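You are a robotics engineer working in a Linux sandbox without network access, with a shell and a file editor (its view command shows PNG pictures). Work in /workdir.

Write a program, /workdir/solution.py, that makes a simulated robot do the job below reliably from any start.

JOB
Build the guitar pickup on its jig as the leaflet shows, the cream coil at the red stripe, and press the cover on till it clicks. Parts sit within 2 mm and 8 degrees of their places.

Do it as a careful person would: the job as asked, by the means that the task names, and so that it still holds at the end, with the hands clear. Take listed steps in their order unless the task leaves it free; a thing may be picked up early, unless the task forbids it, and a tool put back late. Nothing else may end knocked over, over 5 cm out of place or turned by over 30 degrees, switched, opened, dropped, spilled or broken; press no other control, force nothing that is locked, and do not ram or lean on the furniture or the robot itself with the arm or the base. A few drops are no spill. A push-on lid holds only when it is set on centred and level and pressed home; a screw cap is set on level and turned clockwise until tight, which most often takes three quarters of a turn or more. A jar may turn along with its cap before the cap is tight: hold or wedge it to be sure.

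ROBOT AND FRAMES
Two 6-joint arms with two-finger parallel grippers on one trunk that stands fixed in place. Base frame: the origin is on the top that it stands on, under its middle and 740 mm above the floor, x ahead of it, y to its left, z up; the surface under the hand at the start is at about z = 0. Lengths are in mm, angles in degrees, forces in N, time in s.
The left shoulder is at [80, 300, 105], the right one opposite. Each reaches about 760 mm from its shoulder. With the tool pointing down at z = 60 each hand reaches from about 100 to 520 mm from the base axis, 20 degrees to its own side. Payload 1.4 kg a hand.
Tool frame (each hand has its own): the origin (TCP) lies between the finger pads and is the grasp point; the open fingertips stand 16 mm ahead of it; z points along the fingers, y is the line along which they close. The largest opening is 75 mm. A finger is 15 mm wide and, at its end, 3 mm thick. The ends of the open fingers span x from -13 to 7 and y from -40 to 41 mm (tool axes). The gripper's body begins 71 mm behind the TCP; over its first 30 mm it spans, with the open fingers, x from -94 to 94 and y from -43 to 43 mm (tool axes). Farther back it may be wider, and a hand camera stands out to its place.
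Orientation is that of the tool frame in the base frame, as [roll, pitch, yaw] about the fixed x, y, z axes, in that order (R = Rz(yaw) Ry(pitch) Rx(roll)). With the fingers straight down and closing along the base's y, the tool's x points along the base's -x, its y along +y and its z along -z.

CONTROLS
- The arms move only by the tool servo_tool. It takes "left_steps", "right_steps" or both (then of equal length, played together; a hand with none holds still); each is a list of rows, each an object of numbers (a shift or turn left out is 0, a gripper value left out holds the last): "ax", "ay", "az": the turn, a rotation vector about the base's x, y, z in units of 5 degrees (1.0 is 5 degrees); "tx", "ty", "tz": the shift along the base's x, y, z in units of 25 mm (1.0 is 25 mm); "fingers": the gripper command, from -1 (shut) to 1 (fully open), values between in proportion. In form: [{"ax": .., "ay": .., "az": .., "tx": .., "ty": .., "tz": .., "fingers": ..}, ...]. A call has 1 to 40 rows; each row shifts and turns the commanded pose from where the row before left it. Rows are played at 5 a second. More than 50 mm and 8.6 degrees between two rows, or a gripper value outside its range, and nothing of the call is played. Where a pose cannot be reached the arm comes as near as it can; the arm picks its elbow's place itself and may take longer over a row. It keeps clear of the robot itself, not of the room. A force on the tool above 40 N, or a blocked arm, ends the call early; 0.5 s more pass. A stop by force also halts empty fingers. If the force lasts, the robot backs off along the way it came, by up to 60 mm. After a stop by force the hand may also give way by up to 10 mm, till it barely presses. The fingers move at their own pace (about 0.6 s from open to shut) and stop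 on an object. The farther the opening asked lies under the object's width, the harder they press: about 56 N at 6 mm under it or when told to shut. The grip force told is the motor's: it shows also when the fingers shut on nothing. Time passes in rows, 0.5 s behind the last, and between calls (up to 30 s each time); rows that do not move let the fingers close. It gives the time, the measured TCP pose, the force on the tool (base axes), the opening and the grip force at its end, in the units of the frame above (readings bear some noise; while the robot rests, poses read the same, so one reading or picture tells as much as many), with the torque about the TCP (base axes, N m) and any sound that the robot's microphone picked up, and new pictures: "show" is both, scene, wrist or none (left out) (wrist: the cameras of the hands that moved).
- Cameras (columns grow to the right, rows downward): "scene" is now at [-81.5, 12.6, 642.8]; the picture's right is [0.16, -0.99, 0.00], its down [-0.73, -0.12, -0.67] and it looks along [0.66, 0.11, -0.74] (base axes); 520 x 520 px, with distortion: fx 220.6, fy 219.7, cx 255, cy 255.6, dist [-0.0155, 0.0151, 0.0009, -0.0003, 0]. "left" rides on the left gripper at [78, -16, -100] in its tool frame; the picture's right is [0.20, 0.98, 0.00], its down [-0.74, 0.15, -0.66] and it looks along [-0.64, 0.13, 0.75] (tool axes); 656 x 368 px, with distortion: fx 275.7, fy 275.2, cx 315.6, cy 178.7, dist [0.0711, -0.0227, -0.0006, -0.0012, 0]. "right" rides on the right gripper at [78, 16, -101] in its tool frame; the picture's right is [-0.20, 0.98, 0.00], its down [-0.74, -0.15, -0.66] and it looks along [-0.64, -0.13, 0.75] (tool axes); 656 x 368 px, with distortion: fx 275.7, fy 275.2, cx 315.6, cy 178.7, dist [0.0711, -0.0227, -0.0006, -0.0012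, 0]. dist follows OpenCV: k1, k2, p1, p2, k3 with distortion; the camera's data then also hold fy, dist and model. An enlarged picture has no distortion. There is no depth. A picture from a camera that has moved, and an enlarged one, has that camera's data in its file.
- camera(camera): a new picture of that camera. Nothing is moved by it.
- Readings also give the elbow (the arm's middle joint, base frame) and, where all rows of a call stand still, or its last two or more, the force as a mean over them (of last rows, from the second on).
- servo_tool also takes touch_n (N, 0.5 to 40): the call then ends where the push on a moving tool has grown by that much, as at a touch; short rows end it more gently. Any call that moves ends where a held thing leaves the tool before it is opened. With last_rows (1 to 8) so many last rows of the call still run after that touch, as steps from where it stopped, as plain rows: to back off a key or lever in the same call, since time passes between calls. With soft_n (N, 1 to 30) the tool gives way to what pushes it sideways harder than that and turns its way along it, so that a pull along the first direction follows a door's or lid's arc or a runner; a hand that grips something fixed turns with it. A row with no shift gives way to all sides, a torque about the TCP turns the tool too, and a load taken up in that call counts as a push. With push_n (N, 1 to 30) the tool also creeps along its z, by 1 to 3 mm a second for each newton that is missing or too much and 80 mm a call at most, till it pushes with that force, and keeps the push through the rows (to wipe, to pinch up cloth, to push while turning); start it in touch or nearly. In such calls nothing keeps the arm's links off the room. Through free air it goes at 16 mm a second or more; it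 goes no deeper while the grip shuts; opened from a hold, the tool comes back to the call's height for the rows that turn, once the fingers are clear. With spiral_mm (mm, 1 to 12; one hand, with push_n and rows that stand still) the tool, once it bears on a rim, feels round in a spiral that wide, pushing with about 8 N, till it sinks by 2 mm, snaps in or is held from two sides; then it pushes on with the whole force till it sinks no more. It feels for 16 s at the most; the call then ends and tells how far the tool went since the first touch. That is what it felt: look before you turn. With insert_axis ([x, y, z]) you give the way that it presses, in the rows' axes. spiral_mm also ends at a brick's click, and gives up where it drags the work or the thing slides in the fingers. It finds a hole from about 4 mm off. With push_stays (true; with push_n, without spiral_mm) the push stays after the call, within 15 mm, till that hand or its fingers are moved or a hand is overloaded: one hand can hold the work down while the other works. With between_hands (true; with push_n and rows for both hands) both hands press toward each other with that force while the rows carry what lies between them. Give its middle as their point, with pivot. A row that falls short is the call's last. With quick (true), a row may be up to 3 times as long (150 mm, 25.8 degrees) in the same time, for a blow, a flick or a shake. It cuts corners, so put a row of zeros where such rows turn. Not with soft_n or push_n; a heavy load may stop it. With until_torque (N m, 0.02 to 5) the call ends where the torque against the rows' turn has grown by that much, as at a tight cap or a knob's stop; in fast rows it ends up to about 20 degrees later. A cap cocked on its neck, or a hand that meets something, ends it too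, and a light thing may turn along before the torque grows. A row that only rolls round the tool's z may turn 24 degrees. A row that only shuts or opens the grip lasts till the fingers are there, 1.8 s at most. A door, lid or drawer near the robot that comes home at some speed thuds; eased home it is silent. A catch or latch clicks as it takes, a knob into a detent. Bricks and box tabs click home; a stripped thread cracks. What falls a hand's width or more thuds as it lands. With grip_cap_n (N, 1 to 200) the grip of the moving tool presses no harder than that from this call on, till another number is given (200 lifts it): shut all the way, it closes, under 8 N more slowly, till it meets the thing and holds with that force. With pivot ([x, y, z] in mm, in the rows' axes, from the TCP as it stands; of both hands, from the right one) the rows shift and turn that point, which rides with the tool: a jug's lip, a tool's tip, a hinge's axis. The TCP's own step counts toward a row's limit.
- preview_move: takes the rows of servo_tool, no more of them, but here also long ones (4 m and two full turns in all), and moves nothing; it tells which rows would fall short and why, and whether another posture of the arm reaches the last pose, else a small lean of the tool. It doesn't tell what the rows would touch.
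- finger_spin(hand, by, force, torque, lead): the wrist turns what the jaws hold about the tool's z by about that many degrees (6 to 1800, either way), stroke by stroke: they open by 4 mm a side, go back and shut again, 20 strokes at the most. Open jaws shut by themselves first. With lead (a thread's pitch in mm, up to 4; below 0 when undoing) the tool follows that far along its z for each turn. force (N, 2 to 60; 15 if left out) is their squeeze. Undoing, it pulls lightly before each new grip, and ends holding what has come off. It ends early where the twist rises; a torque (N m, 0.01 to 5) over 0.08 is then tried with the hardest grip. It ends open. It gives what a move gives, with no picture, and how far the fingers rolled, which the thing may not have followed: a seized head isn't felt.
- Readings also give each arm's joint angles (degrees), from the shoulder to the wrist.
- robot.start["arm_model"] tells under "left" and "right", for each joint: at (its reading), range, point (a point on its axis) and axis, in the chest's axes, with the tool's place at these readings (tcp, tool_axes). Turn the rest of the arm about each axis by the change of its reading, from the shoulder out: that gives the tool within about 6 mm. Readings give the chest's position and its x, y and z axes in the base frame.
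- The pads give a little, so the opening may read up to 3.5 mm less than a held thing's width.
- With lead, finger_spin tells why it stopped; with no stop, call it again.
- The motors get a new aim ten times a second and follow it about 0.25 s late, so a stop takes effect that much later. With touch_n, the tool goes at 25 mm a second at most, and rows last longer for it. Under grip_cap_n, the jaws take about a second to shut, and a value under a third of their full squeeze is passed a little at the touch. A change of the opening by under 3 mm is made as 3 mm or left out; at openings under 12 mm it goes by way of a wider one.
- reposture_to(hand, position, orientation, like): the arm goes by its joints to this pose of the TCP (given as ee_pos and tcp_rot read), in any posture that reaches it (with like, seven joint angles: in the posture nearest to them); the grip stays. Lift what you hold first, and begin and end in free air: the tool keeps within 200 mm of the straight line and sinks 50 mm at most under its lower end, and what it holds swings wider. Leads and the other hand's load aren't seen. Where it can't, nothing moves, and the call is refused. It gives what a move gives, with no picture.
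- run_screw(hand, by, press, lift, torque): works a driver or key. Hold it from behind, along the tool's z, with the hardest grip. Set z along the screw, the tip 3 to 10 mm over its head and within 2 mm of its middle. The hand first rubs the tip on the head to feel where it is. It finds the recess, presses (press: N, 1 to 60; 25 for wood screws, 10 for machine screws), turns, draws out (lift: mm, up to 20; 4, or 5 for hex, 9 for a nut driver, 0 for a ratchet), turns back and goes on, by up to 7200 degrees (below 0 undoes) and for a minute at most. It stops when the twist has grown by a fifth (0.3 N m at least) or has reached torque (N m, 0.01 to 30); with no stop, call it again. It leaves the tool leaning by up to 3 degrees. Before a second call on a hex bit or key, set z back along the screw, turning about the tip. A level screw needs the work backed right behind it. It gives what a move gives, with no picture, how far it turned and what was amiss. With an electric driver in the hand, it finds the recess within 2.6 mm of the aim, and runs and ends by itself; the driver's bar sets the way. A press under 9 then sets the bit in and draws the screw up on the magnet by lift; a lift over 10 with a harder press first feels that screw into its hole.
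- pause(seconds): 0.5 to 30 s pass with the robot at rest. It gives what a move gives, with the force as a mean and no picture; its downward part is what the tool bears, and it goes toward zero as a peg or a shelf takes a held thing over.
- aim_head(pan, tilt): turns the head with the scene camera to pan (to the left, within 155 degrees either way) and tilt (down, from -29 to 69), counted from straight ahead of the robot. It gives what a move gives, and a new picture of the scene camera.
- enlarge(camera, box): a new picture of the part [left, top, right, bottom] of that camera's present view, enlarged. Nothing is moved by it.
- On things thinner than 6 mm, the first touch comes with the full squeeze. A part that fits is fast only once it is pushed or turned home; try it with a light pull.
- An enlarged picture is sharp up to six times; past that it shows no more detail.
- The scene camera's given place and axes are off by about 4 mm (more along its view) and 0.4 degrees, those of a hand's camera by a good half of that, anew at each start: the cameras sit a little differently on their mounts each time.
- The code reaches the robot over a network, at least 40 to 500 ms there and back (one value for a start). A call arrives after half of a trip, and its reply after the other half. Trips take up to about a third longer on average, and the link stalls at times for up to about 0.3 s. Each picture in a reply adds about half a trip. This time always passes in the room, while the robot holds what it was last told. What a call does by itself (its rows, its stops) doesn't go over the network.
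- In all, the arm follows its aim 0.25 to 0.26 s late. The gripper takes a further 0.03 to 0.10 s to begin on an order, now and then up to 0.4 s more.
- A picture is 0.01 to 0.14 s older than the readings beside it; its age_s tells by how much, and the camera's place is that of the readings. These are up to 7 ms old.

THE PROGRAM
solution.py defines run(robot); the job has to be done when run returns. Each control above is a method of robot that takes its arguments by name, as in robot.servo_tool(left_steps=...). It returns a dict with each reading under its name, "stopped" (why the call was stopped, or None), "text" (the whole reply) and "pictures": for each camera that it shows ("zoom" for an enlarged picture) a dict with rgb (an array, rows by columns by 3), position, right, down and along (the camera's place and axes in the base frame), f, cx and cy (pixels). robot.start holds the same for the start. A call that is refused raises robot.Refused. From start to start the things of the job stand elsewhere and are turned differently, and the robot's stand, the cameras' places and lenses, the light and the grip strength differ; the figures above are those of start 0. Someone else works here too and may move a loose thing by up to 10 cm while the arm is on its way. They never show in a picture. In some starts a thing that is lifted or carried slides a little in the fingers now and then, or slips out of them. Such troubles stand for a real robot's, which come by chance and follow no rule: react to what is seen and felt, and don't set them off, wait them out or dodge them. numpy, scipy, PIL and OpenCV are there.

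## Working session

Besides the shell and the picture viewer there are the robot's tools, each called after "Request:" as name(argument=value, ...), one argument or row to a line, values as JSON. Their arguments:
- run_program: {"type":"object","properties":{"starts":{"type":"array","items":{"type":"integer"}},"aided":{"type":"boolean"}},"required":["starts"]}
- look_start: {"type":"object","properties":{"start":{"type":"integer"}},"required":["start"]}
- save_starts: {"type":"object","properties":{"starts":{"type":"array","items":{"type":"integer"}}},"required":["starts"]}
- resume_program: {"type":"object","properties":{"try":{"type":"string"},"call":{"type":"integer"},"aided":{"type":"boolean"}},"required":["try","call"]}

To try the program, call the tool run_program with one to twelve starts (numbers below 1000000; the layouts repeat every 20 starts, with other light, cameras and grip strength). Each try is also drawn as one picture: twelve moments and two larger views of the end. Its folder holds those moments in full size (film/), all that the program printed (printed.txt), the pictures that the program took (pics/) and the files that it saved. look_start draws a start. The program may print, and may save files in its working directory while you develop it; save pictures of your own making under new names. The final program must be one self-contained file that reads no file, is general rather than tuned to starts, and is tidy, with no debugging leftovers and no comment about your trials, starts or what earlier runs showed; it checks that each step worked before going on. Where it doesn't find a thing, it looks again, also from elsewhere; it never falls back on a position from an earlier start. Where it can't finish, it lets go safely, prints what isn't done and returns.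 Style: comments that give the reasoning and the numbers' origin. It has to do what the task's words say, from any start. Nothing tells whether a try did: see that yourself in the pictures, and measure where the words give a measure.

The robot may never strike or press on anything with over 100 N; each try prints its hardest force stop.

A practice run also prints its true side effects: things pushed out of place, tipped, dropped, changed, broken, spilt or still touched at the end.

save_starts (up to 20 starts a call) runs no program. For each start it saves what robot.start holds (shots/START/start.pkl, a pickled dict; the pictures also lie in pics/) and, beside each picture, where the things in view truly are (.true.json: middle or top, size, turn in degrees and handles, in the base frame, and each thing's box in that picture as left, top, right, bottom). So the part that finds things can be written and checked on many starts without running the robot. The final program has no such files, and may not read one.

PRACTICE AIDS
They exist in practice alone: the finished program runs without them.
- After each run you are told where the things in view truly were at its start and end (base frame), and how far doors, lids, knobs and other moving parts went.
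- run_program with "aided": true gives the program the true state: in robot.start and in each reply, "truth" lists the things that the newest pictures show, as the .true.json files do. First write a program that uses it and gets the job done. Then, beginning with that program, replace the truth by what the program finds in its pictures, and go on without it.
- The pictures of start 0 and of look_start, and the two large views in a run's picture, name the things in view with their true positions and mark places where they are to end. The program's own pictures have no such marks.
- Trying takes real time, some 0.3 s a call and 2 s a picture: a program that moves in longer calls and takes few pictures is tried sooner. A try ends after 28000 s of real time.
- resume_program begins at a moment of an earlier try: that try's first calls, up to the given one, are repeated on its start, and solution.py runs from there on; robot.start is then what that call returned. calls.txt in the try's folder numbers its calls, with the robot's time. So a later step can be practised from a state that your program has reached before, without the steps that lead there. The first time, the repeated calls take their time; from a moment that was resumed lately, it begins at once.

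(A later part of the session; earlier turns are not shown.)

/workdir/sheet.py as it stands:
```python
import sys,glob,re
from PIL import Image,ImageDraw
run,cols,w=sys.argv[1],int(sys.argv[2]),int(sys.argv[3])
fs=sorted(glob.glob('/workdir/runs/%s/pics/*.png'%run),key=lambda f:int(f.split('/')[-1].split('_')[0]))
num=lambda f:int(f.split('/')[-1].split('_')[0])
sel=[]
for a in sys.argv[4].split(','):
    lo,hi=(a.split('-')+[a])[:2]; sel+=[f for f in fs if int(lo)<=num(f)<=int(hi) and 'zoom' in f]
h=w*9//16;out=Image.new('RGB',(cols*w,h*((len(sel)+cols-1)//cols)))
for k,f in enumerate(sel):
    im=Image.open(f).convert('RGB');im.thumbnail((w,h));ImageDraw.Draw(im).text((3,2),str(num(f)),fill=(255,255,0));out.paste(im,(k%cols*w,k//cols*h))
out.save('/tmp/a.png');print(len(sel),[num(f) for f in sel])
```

View /tmp/a.png

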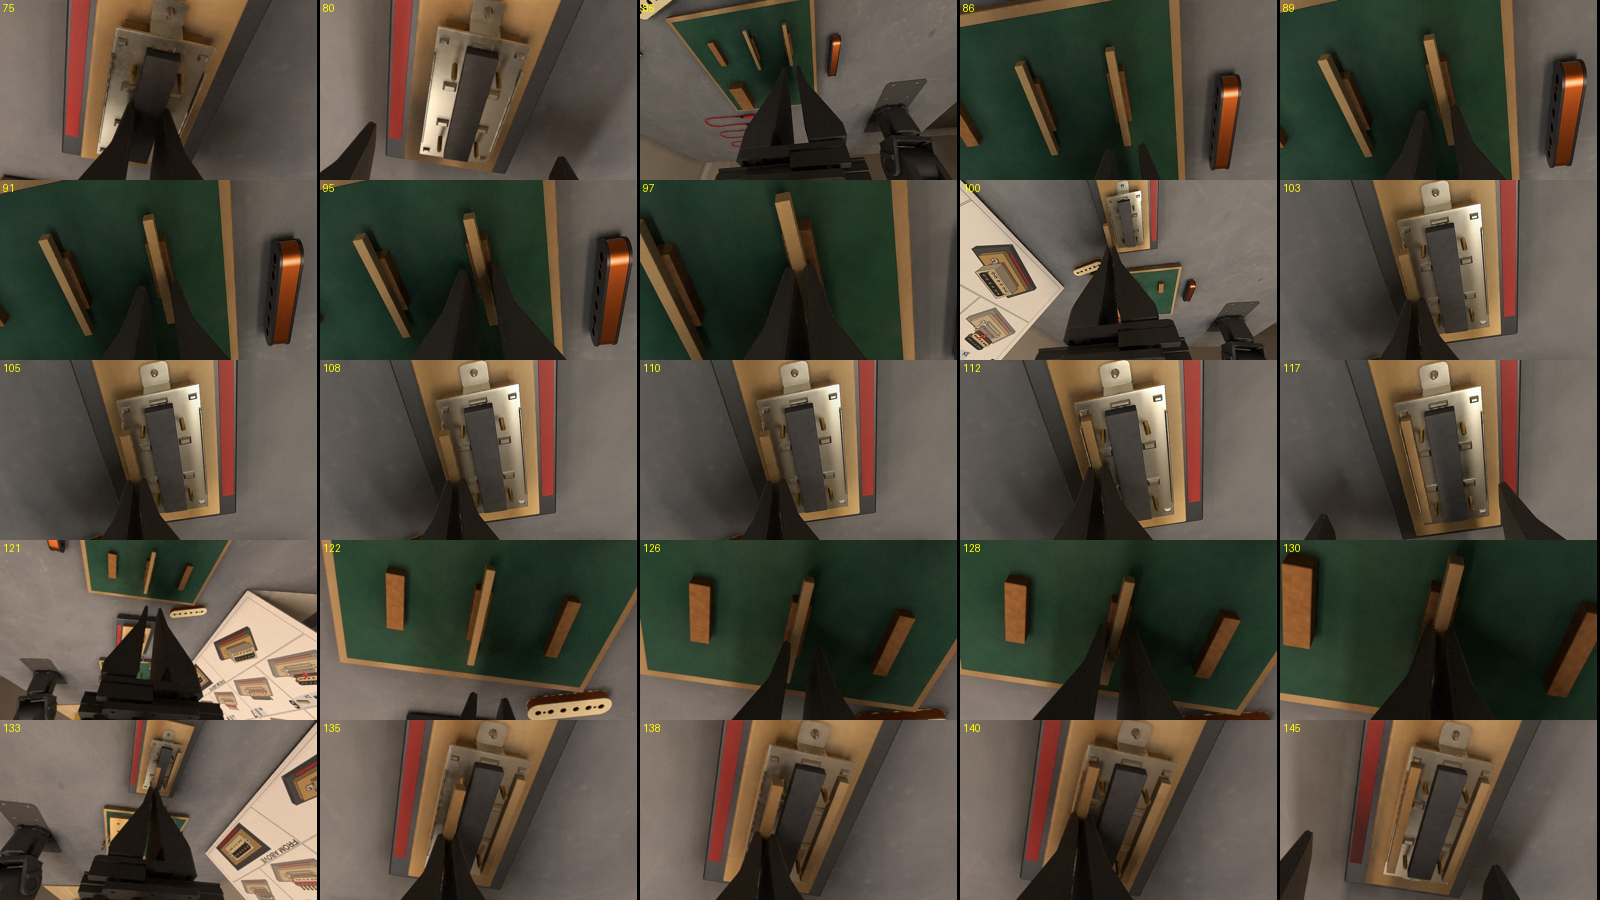

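```bash
cd /workdir; python3 sheet.py 039_start103 3 520 145-160; cp /tmp/a.png /tmp/b.png; awk '{print $1,$2,$3,$4,$5}' runs/039_start105/calls.txt | grep "aim_head" | tr '\n' ';'; ls runs/039_start105/pics | grep scene.png | tr '\n' ' '
```

```text
5 [145, 149, 150, 154, 160]
5 11.2 s aim_head ;255 386.7 s aim_head ;280 420.0 s aim_head ;596 866.0 s aim_head ;680 1022.7 s aim_head ;780 1210.7 s aim_head ;000_scene.png 006_scene.png 287_scene.png 313_scene.png 642_scene.png 729_scene.png 832_scene.png 
```

View /tmp/b.png

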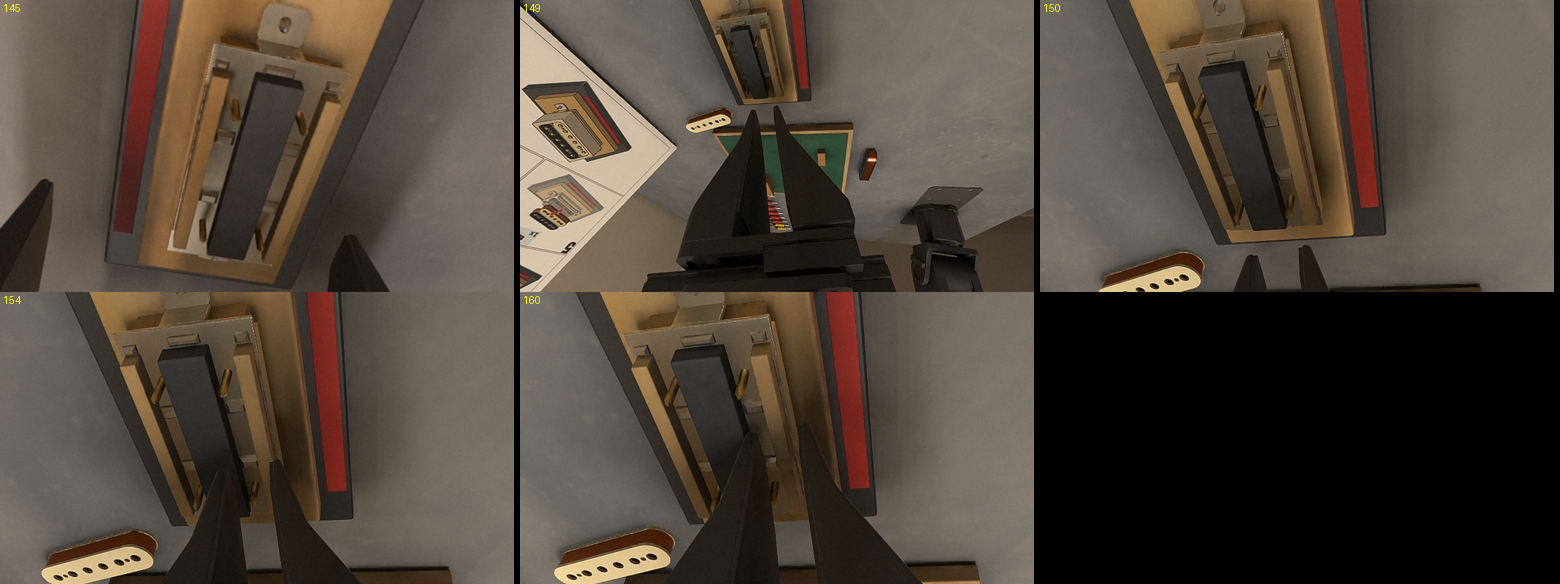

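```bash
cd /workdir; ls; wc -l dev/src/*; cat runs/039_start105/printed.txt; echo; cat runs/039_start103/printed.txt
```

```text
dev
endpic.py
ev.sh
lg.sh
log.txt
ov.py
ov2.py
pics
runs
sheet.py
shots
solution.py
start0
tile.py
tp.sh
   231 dev/src/a_geom.py
   122 dev/src/b_parts.py
   367 dev/src/c_view.py
   262 dev/src/d_arm.py
   122 dev/src/e_things.py
   189 dev/src/f_plan.py
   399 dev/src/g_find.py
   152 dev/src/h_table.py
   707 dev/src/i_job.py
    11 dev/src/j_run.py
  2562 total
Trouble: the fingers have not closed on the part.
Trouble: the fingers have not closed on the part.
Trouble: the fingers have not closed on the part.
Stopped, for no gold pole is to be found. Not done: gold pole, cover.

Trouble: the fingers have not closed on the part.
Trouble: the fingers have not closed on the part.
Stopped, for no spacer is to be found. Not done: spacer, cream coil, black coil, silver pole, silver pole, silver pole, silver pole, silver pole, silver pole, gold pole, gold pole, gold pole, gold pole, gold pole, gold pole, cover.
```

```bash
cd /workdir; cat dev/src/i_job.py
```

```text
# ---------------------------------------------------------------- the work

SAFE = 72.0     # travelling height of the hand's lowest point: the finished pickup stands 51 mm high
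PATIENCE = 2700   # seconds after which the job is given up: three times what it takes
PARKED = np.array([-75.0, 0, 100, 80, 90, 0])   # folded, and swung outward
# The joints that may take up an error, the finest first: the wrist's have short levers and little play.
TEAMS = ([YAW], [PITCH], [PITCH, YAW], [PITCH, YAW, ROLL], [ELBOW, PITCH, YAW, ROLL], [BASE, PITCH, YAW, ROLL],
         [BASE, ELBOW, PITCH, YAW, ROLL])


class Impasse(Exception):
    """There is no way to go on."""


def shows_poorly(part, T):
    """A hand that is to take a fallen pole looks along it, so that it is faint and may seem to stand; a hand
    that leans may have a board's edge in the way."""
    return fallen(part) or part.kind is POLE and angle(T[:3, 2], -EZ) > 20


class Course:
    """A frame that rides on the tool and the frame in the room that it is to meet, both from poses().

    span is the lever with which an error in yaw counts, 0 for a round thing."""

    def __init__(self, arm, poses, span):
        self.arm, self.poses, self.span = arm, poses, span

    def height(self):
        link, goal = self.poses()
        return (self.arm.T @ link)[2, 3] - goal[2, 3]

    def rise(self):
        link, goal = self.poses()
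        q = self.arm.q + self.arm.bias
        end = self.arm.solve(goal @ inv(link), q)
        return self.arm.rise(q if end is None else end, link)

    def crossing(self, height):
        """The true joint angles at which the way down passes that height over the goal."""
        link, goal = self.poses()
        q, v = self.arm.q + self.arm.bias, self.rise()
        for _ in range(3):
            q = q - v * ((self.arm.chain(q)[0] @ link)[2, 3] - goal[2, 3] - height)
        return q

    def go(self, height, **how):
        """A short way is left to the shoulder alone: it mends the shoulder's own slip, along the same arc."""
        dq = self.crossing(height) - self.arm.q - self.arm.bias
        if abs(self.height() - height) < 3.5 and not dq[ELBOW]:
            dq[PITCH] = 0
        self.arm.nudge(dq, together=True, **how)

    def correction(self, aim, play, slant):
        """(miss, joint steps that mend it). The miss is 1 at play mm aside or slant degrees of tilt."""
        link, goal = self.poses()
        T, J = self.arm.chain(self.crossing(aim))
        J = np.r_[J[:3] + np.radians(cross(J[3:].T, T[:3, :3] @ link[:3, 3])).T, J[3:]]
        along = J @ self.rise()
        W = np.array([1 / play, 1 / play, 0, 1 / slant, 1 / slant, np.radians(self.span) / play])
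        e = offset(goal, T @ link)
        if not self.span:
            e[3:] = np.degrees(cross((T @ link)[:3, 2], goal[:3, 2]))
        A, b = W[:, None] * (J - np.outer(along, J[2]) / along[2]), W * e
        for team in TEAMS:
            dq = np.zeros(6)
            dq[team] = np.linalg.solve(A[:, team].T @ A[:, team] + 0.01 * np.eye(len(team)), A[:, team].T @ b)
            left = b - A @ dq
            if norm(left[[0, 1, 5]]) < 0.55 and norm(left[3:5]) < 0.85:
                break
        miss = max(norm(b[[0, 1, 5]]), norm(b[3:5]))
        log('   error', e[[0, 1, 3, 4, 5]], 'h %.1f miss %.2f' % (self.height(), miss))  #D
        return miss, np.where(np.abs(dq) * norm(A.T) > 0.15, dq, 0)


class Job:
    def __init__(self, robot):
        self.robot, self.table = robot, Table()
        self.arms = [Arm(robot, hand) for hand in ("left", "right")]
        self.view, self.screens = None, []    # the last picture, and what may hide things in it
        self.stale, self.astray = True, None  # whether the map has to be made anew; the seat whose part is on its way
        self.failed, self.asides = [], []     # the tool's poses in failed grips; where parts have been set aside
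        # A picture that makes no sense can upset the arithmetic; like any trouble, that calls for another try.
        self.mishaps = (Trouble, robot.Refused, ValueError, LookupError, ArithmeticError, TypeError, AttributeError,
                        cv2.error)

    # ------------------------------------------------------------ looking

    def survey(self, lacking=None):
        """Maps the table with the scene camera, from another head pose if the first doesn't show it."""
        for arm in self.arms:
            self.park(arm)
        for pan, tilt in ((0, 60), (12, 52), (-12, 66)):
            wide = View(self.robot.aim_head(pan=pan, tilt=tilt)["pictures"]["scene"])
            top = overhead([View(self.robot.enlarge(camera="scene", box=box)["pictures"]["zoom"])
                            for box in tiles_of(wide)])
            dump('survey', self, wide, top)  #D
            if self.table.map(wide, top, lacking):
                self.stale = False
                return
        raise Trouble("the jig and the two boards are not in sight")

    def look(self, arm, points=None, least=0, near=(), sought=None):
        """Takes a picture round the points, or a wide one, and corrects the held part, the arm and the
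        near things by it. A sought thing, whose place is less sure, is searched for in it."""
        view = self.view = arm.picture(points, least)
        shown = [thing for thing in self.table.things() if view.shows(thing)]
        screens = self.screens = [(body, 0.7) for body in arm.blind] + [(thing, 0.2) for thing in shown]
        state = freeze(self, arm, view, near, sought)  #D
        if arm.held:
            self.look_in_hand(arm, view, screens)
        plate = self.table.seats[0]
        if plate.part in near:   # the jig's pins hold it within 0.5 mm, but its parallel edges could let the fit creep
            plate.part.T = plate.T
        marks = [thing for thing in shown if thing.steady] + list(near)
        # A board's corner alone leaves the distance open; the size of big parts settles it.
        extras = [thing for thing in shown if points is None and thing.carrier is None and thing not in marks
                  and thing.kind in (BASEPLATE, BOBBIN, COVER) and view.sees(thing.p)][:3]
        free = {thing: thing.cov for thing in list(near) + extras}
        priors, cov = {body: body.T for body in [arm, *shown, *near]}, arm.J @ arm.doubt @ arm.J.T
        for wider in (1, 6, None):
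            if wider is None:
                snap(view, marks, screens, state, fit)  #D
                raise Trouble("the jig or a board is not where it was")
            fit = seek(view, arm, wider * cov, marks + extras, screens, free)
            # A true fit confirms 0.6 to 0.9 of the fixtures' edges.
            if sum(fit.count[thing] * (fit.share[thing] - 0.42) for thing in marks if thing.steady) > -4:
                break
            log('   POOR', shares(fit))  #D
            for body, T in priors.items():
                body.T = T
        if sought:
            prior = sought.T
            seek(view, sought, sought.cov + spread(1.5, 0.5), [sought], screens)
            fit = Fit({arm: cov, sought: sought.cov} | free, [(view, body, screens) for body in marks + [sought]],
                      (4, 3, 2.5, 2), priors | {sought: prior})
        before = arm.bias  #D
        arm.trust(fit.cov[arm])
        if sum(count * fit.share[thing] for thing, count in fit.count.items() if thing.kind is not POLE) > 30:
            arm.anchor = arm.bias
        elif np.abs(arm.bias - arm.anchor).max() > 4:   # a lone pole is too faint a guide to be followed far
            arm.bias = arm.anchor
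            raise Trouble("the hand has lost its bearings")
        log('   look', least, 'dbias', arm.bias - before, shares(fit), 'sd', np.sqrt(np.diag(fit.cov[arm]))[:3])  #D
        if points is None: log('   bias', arm.hand, arm.q.round(), arm.bias)  #D
        snap(view, list(fit.count) + ([arm.held] if arm.held else []), screens, state, fit)  #D
        for thing in extras:
            thing.T = priors[thing]
        # While it lies open on the jig, a baseplate that is in its place fits by 0.6 or more.
        jig = self.table.fixtures[0]
        in_sight = len(self.table.seated()) < 5 and min(fit.count[plate.part], fit.count[jig]) > 100
        if in_sight and fit.share[plate.part] < 0.3 < fit.share[jig] / 2:
            for seat in self.table.seats:
                seat.part = None
            self.astray = plate
            raise Trouble("the baseplate has been knocked out of its place")
        if points is None:
            arm.doubt += np.eye(6) * 0.25 ** 2   # a wide picture can mistake edges that lie 2 mm apart
            # Where one fixture fits poorly, it has been pushed a little, and is mapped anew after this move.
            self.stale |= any(fit.count[thing] > 60 and fit.share[thing] < 0.52 for thing in self.table.fixtures)
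        return fit

    def look_in_hand(self, arm, view, screens):
        """Fits the held part close to where it was taken; where that fits worse than before, it has slid."""
        part, R, y = arm.held, both(arm.T[:3, :3]), arm.T[:3, 1]
        tight = R @ np.diag(np.square([0.2, 0.15, 0.25, 1.0, 1.5, 1.0])) @ R.T
        # It may sink between the pads by some millimetres, or swivel on them by some degrees.
        sinks = 2.5 * np.r_[EZ - y[2] * y, 0, 0, 0]
        swivels = 8 * np.r_[np.radians(cross(y, part.p - carry(arm.T, (TIP - 3) * EZ))), y]
        loose = 3 * tight + np.outer(sinks, sinks) + np.outer(swivels, swivels)
        fit = Fit({part: tight}, [(view, part, screens)], priors={part: arm.T @ arm.taken})
        share, link = fit.share[part], part.link
        log('   held', offset(part.link, arm.taken), round(share, 2), int(fit.count[part]))  #D
        if share < 0.8 * max(part.share, 0.7 * (part.kind is POLE)):   # a pole may have been half hidden when taken
            fit = seek(view, part, loose, [part], screens)
            log('   slid?', offset(part.link, arm.taken), round(fit.share[part], 2), int(fit.count[part]))  #D
            # A true slide mends the fit by 0.25 or more. A swivel along the line of sight can by chance, too.
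            if fit.share[part] > max(0.6, share + 0.18 + 0.012 * norm(offset(part.link, arm.taken)[3:])):
                log('   SLID')  #D
                arm.taken, part.share = part.link, fit.share[part]
            else:
                part.link = link

    def refine(self, arm, part):
        """Takes a close picture of the part; tells whether a big one is in it about where it was thought."""
        before = part.T
        sought = None if part.kind is POLE else part
        fit = self.look(arm, part.p + circle(part.shape.radius + 14, 0), 280, sought=sought)
        if fit.share[part] > 0.55:
            part.checked, part.sure = True, 1.0
            log('  found', nm(part), offset(part.T, before), round(fit.share[part], 2))  #D
        else:
            part.T = before
        return fit.share[part] > 0.55

    def confirm(self, arm, part):
        """Finds the part anew with the camera of the hand that hovers over it, and the big parts beside it,
        which the fingers have to pass. One that isn't there is struck off the map, unless it has been seen
        from close by and is now half hidden, or is a pole, which may show but faintly."""
        self.look(arm)
        for other in self.table.neighbours(part):
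            if other.kind is not POLE and not other.checked and self.view.sees(other.p, 30):
                self.refine(arm, other)
        if self.refine(arm, part) or part.checked and shows_poorly(part, arm.T):
            return True
        before = part.T  #D
        dump('inspect', self, arm, part)  #D
        seen = self.table.revise(self.view, part.kind, part.p, 25, arm.blind)
        log('  revised', part in seen, offset(part.T, before), [(p.colour, round(p.sure, 2), round(getattr(p, 'value', 0), 2)) for p in seen])  #D
        snap(self.view, seen, ())  #D
        if part in seen or part.checked and (part.kind is POLE or share_in_sight(self.view, part, self.screens) < 0.65):
            return True
        self.table.strike(part)
        return False

    def locate(self, part, seat):
        """Fits the part to the last picture: in the seat, or else standing out of it or tipped. Tells whether
        it is there in one of these ways."""
        screens = [screen for screen in self.screens if screen[0] is not part]
        if part.kind is POLE:
            starts = [(raised(seat.T, h), spread(0.15, 0.7, 1, 0.8)) for h in (0, 2.5, 5, 7.5, 10, 12.5)]
        else:
            tips = [(k * roll, k * pitch, 0) for roll, pitch in ((8, 0), (18, 0), (0, 3), (0, 7)) for k in SIGNS]
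            starts = [(seat.T, spread(0.5, 0.7, 1, 0.3))]
            for T in (seat.T @ pose(turn(tip)) for tip in tips):
                sunk = part.shape.corners[:, 2].min() - (part.shape.corners @ T[2, :3]).min()
                starts.append((raised(T, sunk), spread(1.2, 5, 2, 1)))
        results = []
        for part.T, cov in starts:
            share = Fit({part: cov}, [(self.view, part, screens)], (5, 4, 3, 2.5, 2)).share[part]
            log('     locate', offset(part.T, seat.T), round(share, 2))  #D
            # A part that is askew has more ways to fit by chance.
            results.append((share + 0.07 * (not results), share, part.T))
        _, share, part.T = max(results, key=lambda result: result[0])
        part.cov = spread(0.7, 2, 1.5, 0.5)
        snap(self.view, [part], self.screens)  #D
        log('  PLACED', offset(part.T, seat.T), round(share, 2))  #D
        if part.kind is not POLE or share > 0.55 and not seat.holds(part):
            return share > 0.5 and seat.colour in (None, colour_of(self.view, part, screens))
        # Of a seated pole little more shows than of the hole's own rim, so the colours have to agree. They tell
        # alone only where the flange is bare: a pole that stands before the hole has the same colour.
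        seated, part.T = seat.holds(part) and share > 0.42, seat.T
        if grazes(self.view, seat):
            return seated and share > 0.6
        bare, shown = not covered(self.view, seat, screens), filling(self.view, seat, screens)
        if not (seated and bare):
            for found in detect(self.view, POLE, [part.p + 11 * EZ], 22, self.table.resting([part]), 1,
                                self.table.clutter, self.view.carrier.blind):
                log('  COVERED', found.p - part.p, found.T[2, 2], found.sure, found.colour)  #D
                if not seat.holds(found) and seat.error(found)[0] < 25:
                    part.T = found.T
                    return True
        return shown == seat.colour and (seated or bare) or shown == "glare" and seated

    def recount(self):
        """Opens those seats again whose holes the last picture shows to be empty."""
        for seat in self.table.seats:
            if seat.kind is POLE and seat.part and filling(self.view, seat, self.screens) == "copper":
                log('EMPTY AGAIN', self.table.seats.index(seat))  #D
< truncated lines 260-407 >
...]

        def look(least=280):
            return self.look(arm, np.r_[part.corners(), carry(part.T @ grip.link, [TIP * EZ])], least, [part])

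        def watch():
            """The part's fit stays about as good as it was, unless the part is moved or knocked over."""
            fit = look()
            if fit.count[part] > 15:
                fits.append(fit.share[part])
                if fits[-1] < (0.6 * max(fits) if max(fits) > 0.55 else 0.25 * (part.kind is not POLE)):
                    raise Trouble("the part is no longer there")

        depth = part.corners()[:, 2].max() - course.poses()[1][2, 3]
        for again in range(3):
            if not self.steer(course, depth + 7, 0, 0.9, 2.5, watch):
                raise Trouble("the hand does not come over the part")
            self.settle(course, 0, grip.slack)
            watch()
            self.settle(course, 0, grip.slack + 0.3)
            astride = course.correction(0, 2.5, 6)[0] < 1
            if astride and course.height() < grip.slack + 1:
                break
            # Fingers that stop under a lying pole's top once more stand on the table: the pole is that much nearer.
            if astride and again and fallen(part) and course.height() < depth:
                part.T = self.view.raised(part.T, course.height())
                log('ON THE TABLE')  #D
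                break
            log('AGAIN')  #D
            course.go(depth + 8)
        else:
            raise Trouble("the fingers do not come down round the part")
        arm.grip(0)
        log('  closed', arm.opening, grip.width)  #D
        # The pads give, so that the opening reads 1 to 2 mm under the width.
        if not max(1.5, grip.width - 3.5) < arm.opening < grip.width + 1.5:
            if arm.opening < 1.5 and sum(norm(T[:3, 3] - arm.p) < 25 for T in self.failed) > 1:
                self.table.strike(part)
            arm.grip(grip.opening)
            raise Trouble("the fingers have not closed on the part")
        part.T = arm.T @ grip.settled(part, inv(arm.T) @ part.T)
        part.cov = spread(0.4, 1.0, 1.0, 0.2)
        part.share, part.origin = look(200).share[part], part.T
        if part.share < 0.6:   # a faint part doesn't keep the fit from drifting off the fingers' middle
            part.T = arm.T @ grip.settled(part, inv(arm.T) @ part.T)
        part.ride(arm)
        arm.held, arm.taken, arm.width = part, part.link, arm.opening
        log('  link', offset(part.link, inv(grip.link)), round(part.share, 2))  #D

    def bring(self, arm, goals, leniences):
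        """Carries the held part over the best of the goals, and gives that."""
        part = arm.held
        for lenience in leniences:
            best = best_place(arm, part.kind, inv(part.link), arm.width + 1, goals, self.table.bodies(), lenience)
            if best:
                break
        else:
            raise Trouble("there is no way to set the part down")
        if lenience: log('LENIENT', lenience)  #D
        _, goal, alike = best
        arm.taken = part.link = part.link @ inv(alike)
        self.travel(arm, arm.posture(goal @ inv(part.link)))
        return goal

    def release(self, arm):
        """Opens the fingers 2.5 mm to each side of the part and draws them up clear of it."""
        part, arm.held = arm.held, None
        part.ride(None)
        if arm.adrift:   # after a press, the hand would shoot down as it opens
            arm.resync()
        arm.grip(min(OPEN, arm.width + 6.5))
        # With one finger over the other, the part may have come to lie on the lower one.
        out = np.linalg.solve(arm.J, np.r_[-arm.T[:3, 2], 0, 0, 0])
        arm.nudge(22 * (out if abs(arm.T[2, 1]) > 0.3 else arm.rise(arm.q + arm.bias, TIPS)), pace=1.2, together=True)

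    def spare_goals(self, arm):
        """Where the held part may be set down; a pole best where a hand takes it with ease from there to its seat."""
        part, bodies = arm.held, self.table.bodies()
        # A place that has been tried before has not helped.
        goals = [(goal, cost + 3 * repeats(goal, self.asides)) for goal, cost in self.table.spare_places(part)]
        goals = sorted(goals + [(part.origin, 16)], key=lambda goal: goal[1])
        seats = [seat for seat in self.table.seats if seat.takes(part) and seat.parent.part and not seat.part]
        for goal, cost in goals if seats and part.kind is POLE else ():
            if cost < 5 and best_place(arm, POLE, inv(part.link), arm.width + 1, [(goal, 0)], bodies):
                # Standing a lying pole up takes a grip that costs 4.8, and 7 in all at the best.
                grip = plan(self.arms, Thing(POLE, goal), seats[0].goals(), bodies, (), dearest=4.9)
                if grip and grip.total < 7.6:
                    return [(goal, -3)] + goals
        return goals

    def set_aside(self, arm):
        """Sets the held part down on free ground."""
        part = arm.held
        goal = self.bring(arm, self.spare_goals(arm), (0, 1, 3, 50))
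        self.asides.append(goal)
        log('ASIDE', goal[:3, 3], goal[2, :3])  #D
        self.look(arm)
        course = Course(arm, lambda: (part.link, goal), 0 if part.kind is POLE else 15)
        self.steer(course, 12, 0, 2.0, 3.0, lambda: self.look(arm))
        self.settle(course, 0.3, 1.0)
        self.release(arm)
        part.T, part.cov, part.checked = pose(levelled(goal[:3, :3]), part.p), spread(4, 1.5, 5, 2), False
        part.T = (Relief(self.table.resting([part])).landings(part, part.p + EZ) + [part.T])[0]

    def place(self, arm, seat):
        """Sets the held part into its seat. One that comes to lie askew stays a loose part."""
        part = arm.held
        drop = self.bring(arm, seat.goals(), (0, 0.8, 1.6))[2, 3] - seat.T[2, 3]
        foot = at(z=part.shape.corners[:, 2].min())
        course = Course(arm, lambda: (part.link @ foot, seat.T @ foot), 0 if part.kind is POLE else part.kind.half[0])
        near = seat.supports()
        self.look(arm, None, 0, near)

        def look():
            return self.look(arm, np.r_[part.corners(), carry(seat.parent.part.T, rect(84, 36, 0))], 200, near)

        arm.clicked = False
        for _ in range(4):
            if not self.steer(course, seat.hover, seat.aim, seat.play, 2.0 if part.kind is POLE else 1.3, look):
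                raise Trouble("the part does not come over its place")
            if seat.colour == "cream":
                part.colour = colour_of(self.view, part, self.screens)
                if not seat.takes(part):
                    raise Trouble("this is the other coil")
            # A pole that stops short stands on the hole's rim, however low it seems to be.
            stuck = drop > 0 and not self.settle(course, drop, 1.3)
            if not drop:
                self.bear_down(course)
            arm.doubt += np.eye(6) * 0.15 ** 2
            look()
            course.correction(drop, 1, 1)  #D
            if not stuck and course.height() < seat.caught and (part.kind is not COVER or self.press(arm)):
                break
            log('NOT IN')  #D
            off = MOUTH - 0.3 - course.height()
            if part.kind is POLE and 0.9 < abs(off) < 4.5 and unit(self.view.p - part.p)[2] > 0.6:
                # Its foot is on the coil, which tells what a picture can't: its place along the line of sight.
                part.T = self.view.raised(part.T, off)
                arm.taken = part.link
            if arm.adrift:
                arm.resync()
            course.go(seat.hover + 1)
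        else:
            raise Trouble("the part does not go in")
        if part.kind is COVER:   # the click has told that it is home
            part.T = seat.T
            self.table.accept(part, seat)
            return self.release(arm)
        self.release(arm)
        arm.grip(OPEN)   # narrow fingers can hide the part
        part.T = seat.T
        look()
        dump('placed', self, arm, part, seat)  #D
        self.recount()
        if not self.locate(part, seat):
            raise Trouble("the part is not to be seen in its place")
        self.table.accept(part, seat)
        if part.kind is POLE and not self.table.open_seats(seat.name):   # the step is done if a second view agrees
            self.inspect(seat)

    def press(self, arm):
        """Presses the held cover down, ever harder, till it clicks; a push fit takes 24 N at the most."""
        for force in (10, 20, 30):
            try:
                arm.adrift = True
                arm.play([arm.aim] * 8, push_n=force, push_stays=True)
            except Trouble:
                if not arm.clicked:
                    raise
            if arm.clicked:
                break
        return arm.clicked

    # ------------------------------------------------------------ the whole job

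    def source(self, seat):
        """The parts that may be for this seat. Where there are none, the scene camera searches all the table, then
        the hands' cameras do square by square, from the part's board and the jig outward; all that twice."""
        board, jig = self.table.board_of(seat.kind).p, seat.T[:3, 3]
        cells = sorted(cells_round(board, 4), key=lambda cell: min(norm(cell - board), norm(cell - jig) + 100))
        while not (parts := self.table.candidates(seat)):
            log('SEARCH', seat.searches, len(cells))  #D
            rounds, step = divmod(seat.searches, len(cells) + 1)
            seat.searches += 1
            if rounds == 2:
                raise Impasse("no %s is to be found" % seat.name)
            if step:
                self.sweep(seat.kind, cells[step - 1])
            else:
                self.table.empty = [] if rounds else self.table.empty
                self.survey(seat.kind)
        return parts

    def choose(self, seat):
        """(part, grip, whether it goes straight to the seat) for the next move; no grip asks for a closer look.

        What has fallen on the jig comes first. Where no grip serves both for taking and for placing, the
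        part is only set aside in a better pose; where none takes it, its nearest neighbour is."""
        parts = self.table.intruders()[:1] or self.source(seat)
        options = [(part, True, 0) for part in parts
                   if seat.takes(part) and (part.kind is POLE or abs(part.T[2, 2]) > 0.7)]
        options += [(part, False, 0) for part in parts + self.table.neighbours(parts[0])]
        for part, direct, lenience in options + [(part, False, by) for by in (0.8, 1.8) for part in parts]:
            goals = seat.goals() if direct else self.table.spare_places(part)
            grip = plan(self.arms, part, goals, self.table.bodies(), self.failed, lenience)
            if grip and not part.checked and shows_poorly(part, part.T @ grip.link):
                return part, None, direct
            if grip or not (direct or part.checked):
                return part, grip, direct
        raise Trouble("no grip takes the " + seat.name)

    def fill(self, seat):
        """One move toward filling the seat."""
        part, grip, direct = self.choose(seat)
        before = part.T
        if grip:
            arm = grip.arm
            log('grip', nm(part), part.p, part.T[2, :3], direct, arm.hand, 'cost %.1f' % grip.cost, grip.width, grip.opening, 'tool', (part.T @ grip.link)[:3, 1:3].T.ravel())  #D
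            # A leaning hand sees the part only from back along its own axis.
            T = part.T @ grip.link
            q = arm.posture(T @ at(z=-60)) if angle(T[:3, 2], -EZ) > 12 else None
            self.failed.append(T)
            self.travel(arm, arm.posture(T) if q is None or arm.room(q) < 10 else q, grip.opening)
            self.failed.pop()
        elif not (arm := self.hover(part.p, part.T[:3, 2] if fallen(part) else None)):
            return self.table.strike(part)
        if not grip: log('NO GRIP; inspecting', part.p)  #D
        if not self.confirm(arm, part) or self.table.accept(part, seat) or not grip or direct and not seat.takes(part):
            return
        T = part.T @ grip.link
        cost = pose_cost(arm, T, grip.opening, self.table.bodies(), grip.lenience + 0.4)
        if cost is None or norm(offset(part.T, before)[3:]) > 8:   # the close look calls for a new plan
            log('REPLAN')  #D
            return
        self.failed.append(T)
        self.take(part, grip)
        self.failed.pop()
        self.astray = seat
        if direct:
            self.place(arm, seat)
        else:
            self.set_aside(arm)
        self.astray = None

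    def free(self, arm):
        """Gets the arm in hand again after a stop, and sets down what it still holds."""
        if arm.adrift:
            arm.resync()
        if arm.held and arm.holds():
            self.set_aside(arm)
        elif arm.held:
            self.table.loose.remove(arm.held)
            arm.held, self.table.empty = None, []

    def recover(self):
        """After trouble: frees the hands, maps the table anew, and looks for a lost part on the jig."""
        for arm in self.arms:
            self.free(arm)
        if self.stale:
            self.survey()
        if self.astray:
            self.astray.searches = 0
            self.inspect(self.astray)
            self.astray = None

    def attempt(self, step, *arguments):
        """Takes the step, and tells whether it went without trouble."""
        try:
            step(*arguments)
        except self.mishaps as trouble:
            log('TROUBLE', trouble, 'call', self.robot.n, '' if isinstance(trouble, Trouble) else 'CRASH ' + __import__('traceback').format_exc())  #D
            print("Trouble: %s." % trouble)
            self.stale = True
            return False
        return True

    def build(self):
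        for arm in self.arms:
            self.attempt(arm.calibrate)
        if not any(self.attempt(self.survey) for _ in range(3)):
            raise Impasse("the table can't be mapped")
        while seat := next((seat for seat in self.table.seats if not seat.part), None):
            log('==', self.table.seats.index(seat), seat.name, 'try', seat.tries, 'call', self.robot.n, 't', self.robot.t, 'cpu %d' % time.process_time())  #D
            save(self, 's%d_%d.pkl' % (self.table.seats.index(seat), seat.tries), self.robot)  #D
            seat.tries += 1
            if seat.tries > 60 or max(arm.time for arm in self.arms) > PATIENCE:
                raise Impasse("the %s does not go into its place" % seat.name)
            if self.stale or self.astray:
                self.attempt(self.recover)
            else:
                self.attempt(self.fill, seat)

    def withdraw(self, arm):
        """Sets down what the hand still holds, and folds the arm away."""
        self.free(arm)
        self.park(arm)

    def finish(self):
        for arm in self.arms:
            if not any(self.attempt(self.withdraw, arm) for _ in range(3)):
                print("The %s arm can't be folded away." % arm.hand)
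```

```bash
cd /workdir; sed -n 252,412p dev/src/i_job.py
```

```text
                    return True
        return shown == seat.colour and (seated or bare) or shown == "glare" and seated

    def recount(self):
        """Opens those seats again whose holes the last picture shows to be empty."""
        for seat in self.table.seats:
            if seat.kind is POLE and seat.part and filling(self.view, seat, self.screens) == "copper":
                log('EMPTY AGAIN', self.table.seats.index(seat))  #D
                seat.part, self.table.empty = None, []

    def inspect(self, seat):
        """Looks at the pickup from above for a part that has gone astray, and may have fallen on it or into place."""
        arm = self.hover(seat.T[:3, 3])
        if arm is None:
            return
        self.look(arm, None, 0, seat.supports())
        self.look(arm, carry(self.table.fixtures[0].T, rect(130, 90, 40)), 200, seat.supports())
        dump('astray', self, arm, seat)  #D
        self.recount()
        for like in self.table.open_seats(seat.name):
            part = Thing(seat.kind, like.T)
            part.colour, part.checked = seat.colour, True
            if self.locate(part, like):
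                self.table.loose = [other for other in self.table.loose
                                    if other.kind is not part.kind or norm(other.p - part.p) > 10] + [part]
                self.table.accept(part, like)
                return
        if self.table.open_seats(seat.name):
            self.table.revise(self.view, seat.kind, seat.T[:3, 3], 50, arm.blind)

    def sweep(self, kind, cell):
        """Searches a square of the table with a hand's camera."""
        if arm := self.hover(cell):
            self.look(arm)
            self.look(arm, cell + circle(70, 0), 300)
            dump('sweep', self, arm, cell)  #D
            self.table.revise(self.view, kind, cell, 55, arm.blind)
            log('SWEEP', cell)  #D

    # ------------------------------------------------------------ moving

    def outline(self, arm, opening=None):
        """Points on the hand and on what it holds, in tool axes."""
        X = hand_points(max(arm.opening, opening or 0))[0]
        return np.r_[X, carry(arm.held.link, arm.held.shape.corners)] if arm.held else X

    def lifted(self, arm, q, X):
        """These joint angles, with the hand raised till its lowest point is at the travelling height."""
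        for _ in range(12):
            lack = SAFE - carry(arm.chain(q)[0], X)[:, 2].min()
            if lack < 1:
                break
            q = q + min(lack, 15) * arm.rise(q)
        return q

    def travel(self, arm, goal, opening=None, then=()):
        """Goes up and over, to the travelling height above these true joint angles. Where the leaflet or the
        robot is in the way, the arm folds for the swing."""
        for other in self.arms:
            if other is not arm and not then:
                self.park(other)
        X = self.outline(arm, opening)
        a, b = self.lifted(arm, arm.q + arm.bias, X), self.lifted(arm, goal, X)

        def room(q):
            return min(clearance(carry(arm.chain(q)[0], X), self.table.walls).min(), arm.room(q))

        ways = []
        for fold in (0, 0.3, 0.6, 1):
            c, d = (q + fold * (PARKED - q) * [0, 1, 1, 1, 0, 0] for q in (a, b))
            over = [self.lifted(arm, q, X) for q in np.linspace(c, d, 9)]
            ways.append((min(room(q) for q in over), over[::2]))
            if ways[-1][0] > min(11, room(a) - 1, room(b) - 1):
                break
        if fold: log('FOLDED', [round(way[0]) for way in ways])  #D
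        arm.follow([a, *max(ways, key=lambda way: way[0])[1], b, *then], opening)

    def park(self, arm):
        """Folds the arm and swings it outward, out of the scene camera's and the other arm's way."""
        if np.abs(arm.q - PARKED).max() > 10:
            self.travel(arm, np.r_[arm.q[BASE], PARKED[1:]], then=[PARKED])

    def hover(self, place, axis=None):
        """Brings the nearest hand that gets there over the place, open, for a look; if it can, the camera looks
        across the axis. Gives its arm, or None."""
        X = hand_points(OPEN)[0]
        for arm in sorted(self.arms, key=lambda arm: norm(arm.points[BASE] - place)):
            out = (place - arm.points[BASE]) * [1, 1, 0]
            yaw = heading(out)
            across = 0 if axis is None else np.clip((heading(axis) - yaw) % 180 - 90, -65, 65)
            stances = (across, 0, 0), (0, 0, 0), (0, 15, 20), (0, -20, -15), (0, 25, 60), (0, -30, -40)
            for twist, lean, back in stances:
                T = pose(tool_down(yaw + twist, lean), place * [1, 1, 0] - back * unit(out) + (SAFE + TIP + 4) * EZ)
                q = arm.posture(T)
                free = clearance(carry(T, X), self.table.walls).min()
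                if q is not None and q[ELBOW] > 14 and min(arm.room(q), free) > 11:
                    self.travel(arm, q, OPEN)
                    return arm
        return None

    def steer(self, course, hover, aim, play, slant, look):
        """Brings the course's way down true, hover mm over its goal. The readings guide the joints, but
        only a picture ends it. Gives up where a big miss does not shrink."""
        arm, blind, misses = course.arm, 1, []
        for _ in range(60):
            miss, dq = course.correction(aim, play, slant)
            height = course.height()
            placed = -1.5 < height - hover < 3.5
            if blind and (miss * play < 2.5 and placed or blind > 2):
                look()
                blind = 0
                continue
            if miss < 1 and placed:
                return True
            blind += 1
            # The elbow raises or lowers the hand by 5 mm a degree, so it needs room underneath.
            room = 6 if dq[ELBOW] or miss * play > 4 else 0
            if height < hover - 1.5 + room / 2 or miss < 1:
                course.go(hover + 0.5 + room)
                continue
            misses.append(miss * play)
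            if len(misses) > 4 and min(misses[-4:]) > max(5, 0.7 * misses[-5]):
                break
            climb = hover + 0.5 + room - height - arm.J[2] @ dq
            arm.nudge(dq + course.rise() * climb * (not -2.5 - room < climb < 1.5))
        arm.resync()
        return False

    def settle(self, course, height, within):
        """Goes to that height, and tells whether the way down was free. The shoulder sticks and slips by
        1.5 mm, so a long way is aimed short."""
        band, left = course.arm.band.copy(), [course.height() - height]
        while abs(left[-1]) > within and len(left) < 7:
            course.go(height + (1.6 - within) * (left[-1] > 4), pace=0.6)
            left.append(course.height() - height)
        if min(left) > within:
            course.arm.band = band   # something bears, which is no friction to be learned
        return min(left) <= within

    def bear_down(self, course):
        """Goes down slowly, aiming 3.5 mm under the goal, till the part bears on something."""
        for k in range(4):
            before = course.height()
            course.go(-3.5, pace=0.4, learn=False)
            if course.height() < -0.3 or k and before - course.height() < 0.4:
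                break

    # ------------------------------------------------------------ taking and placing

    def take(self, part, grip):
        """Closes the hand, which hovers over the part, on it."""
        arm = grip.arm
        # A lying pole's highlight would draw a loose fit aside.
        shift = 0.35 if fallen(part) else 0.7
        part.cov = spread(shift, 0.5, 1.0, 0.15) if lies_flat(part.T) else spread(shift, 1.5, 1.0, 0.5)
        course, fits = Course(arm, lambda: (TIPS, part.T @ grip.link @ TIPS), 25), []

        def look(least=280):
            return self.look(arm, np.r_[part.corners(), carry(part.T @ grip.link, [TIP * EZ])], least, [part])

        def watch():
```

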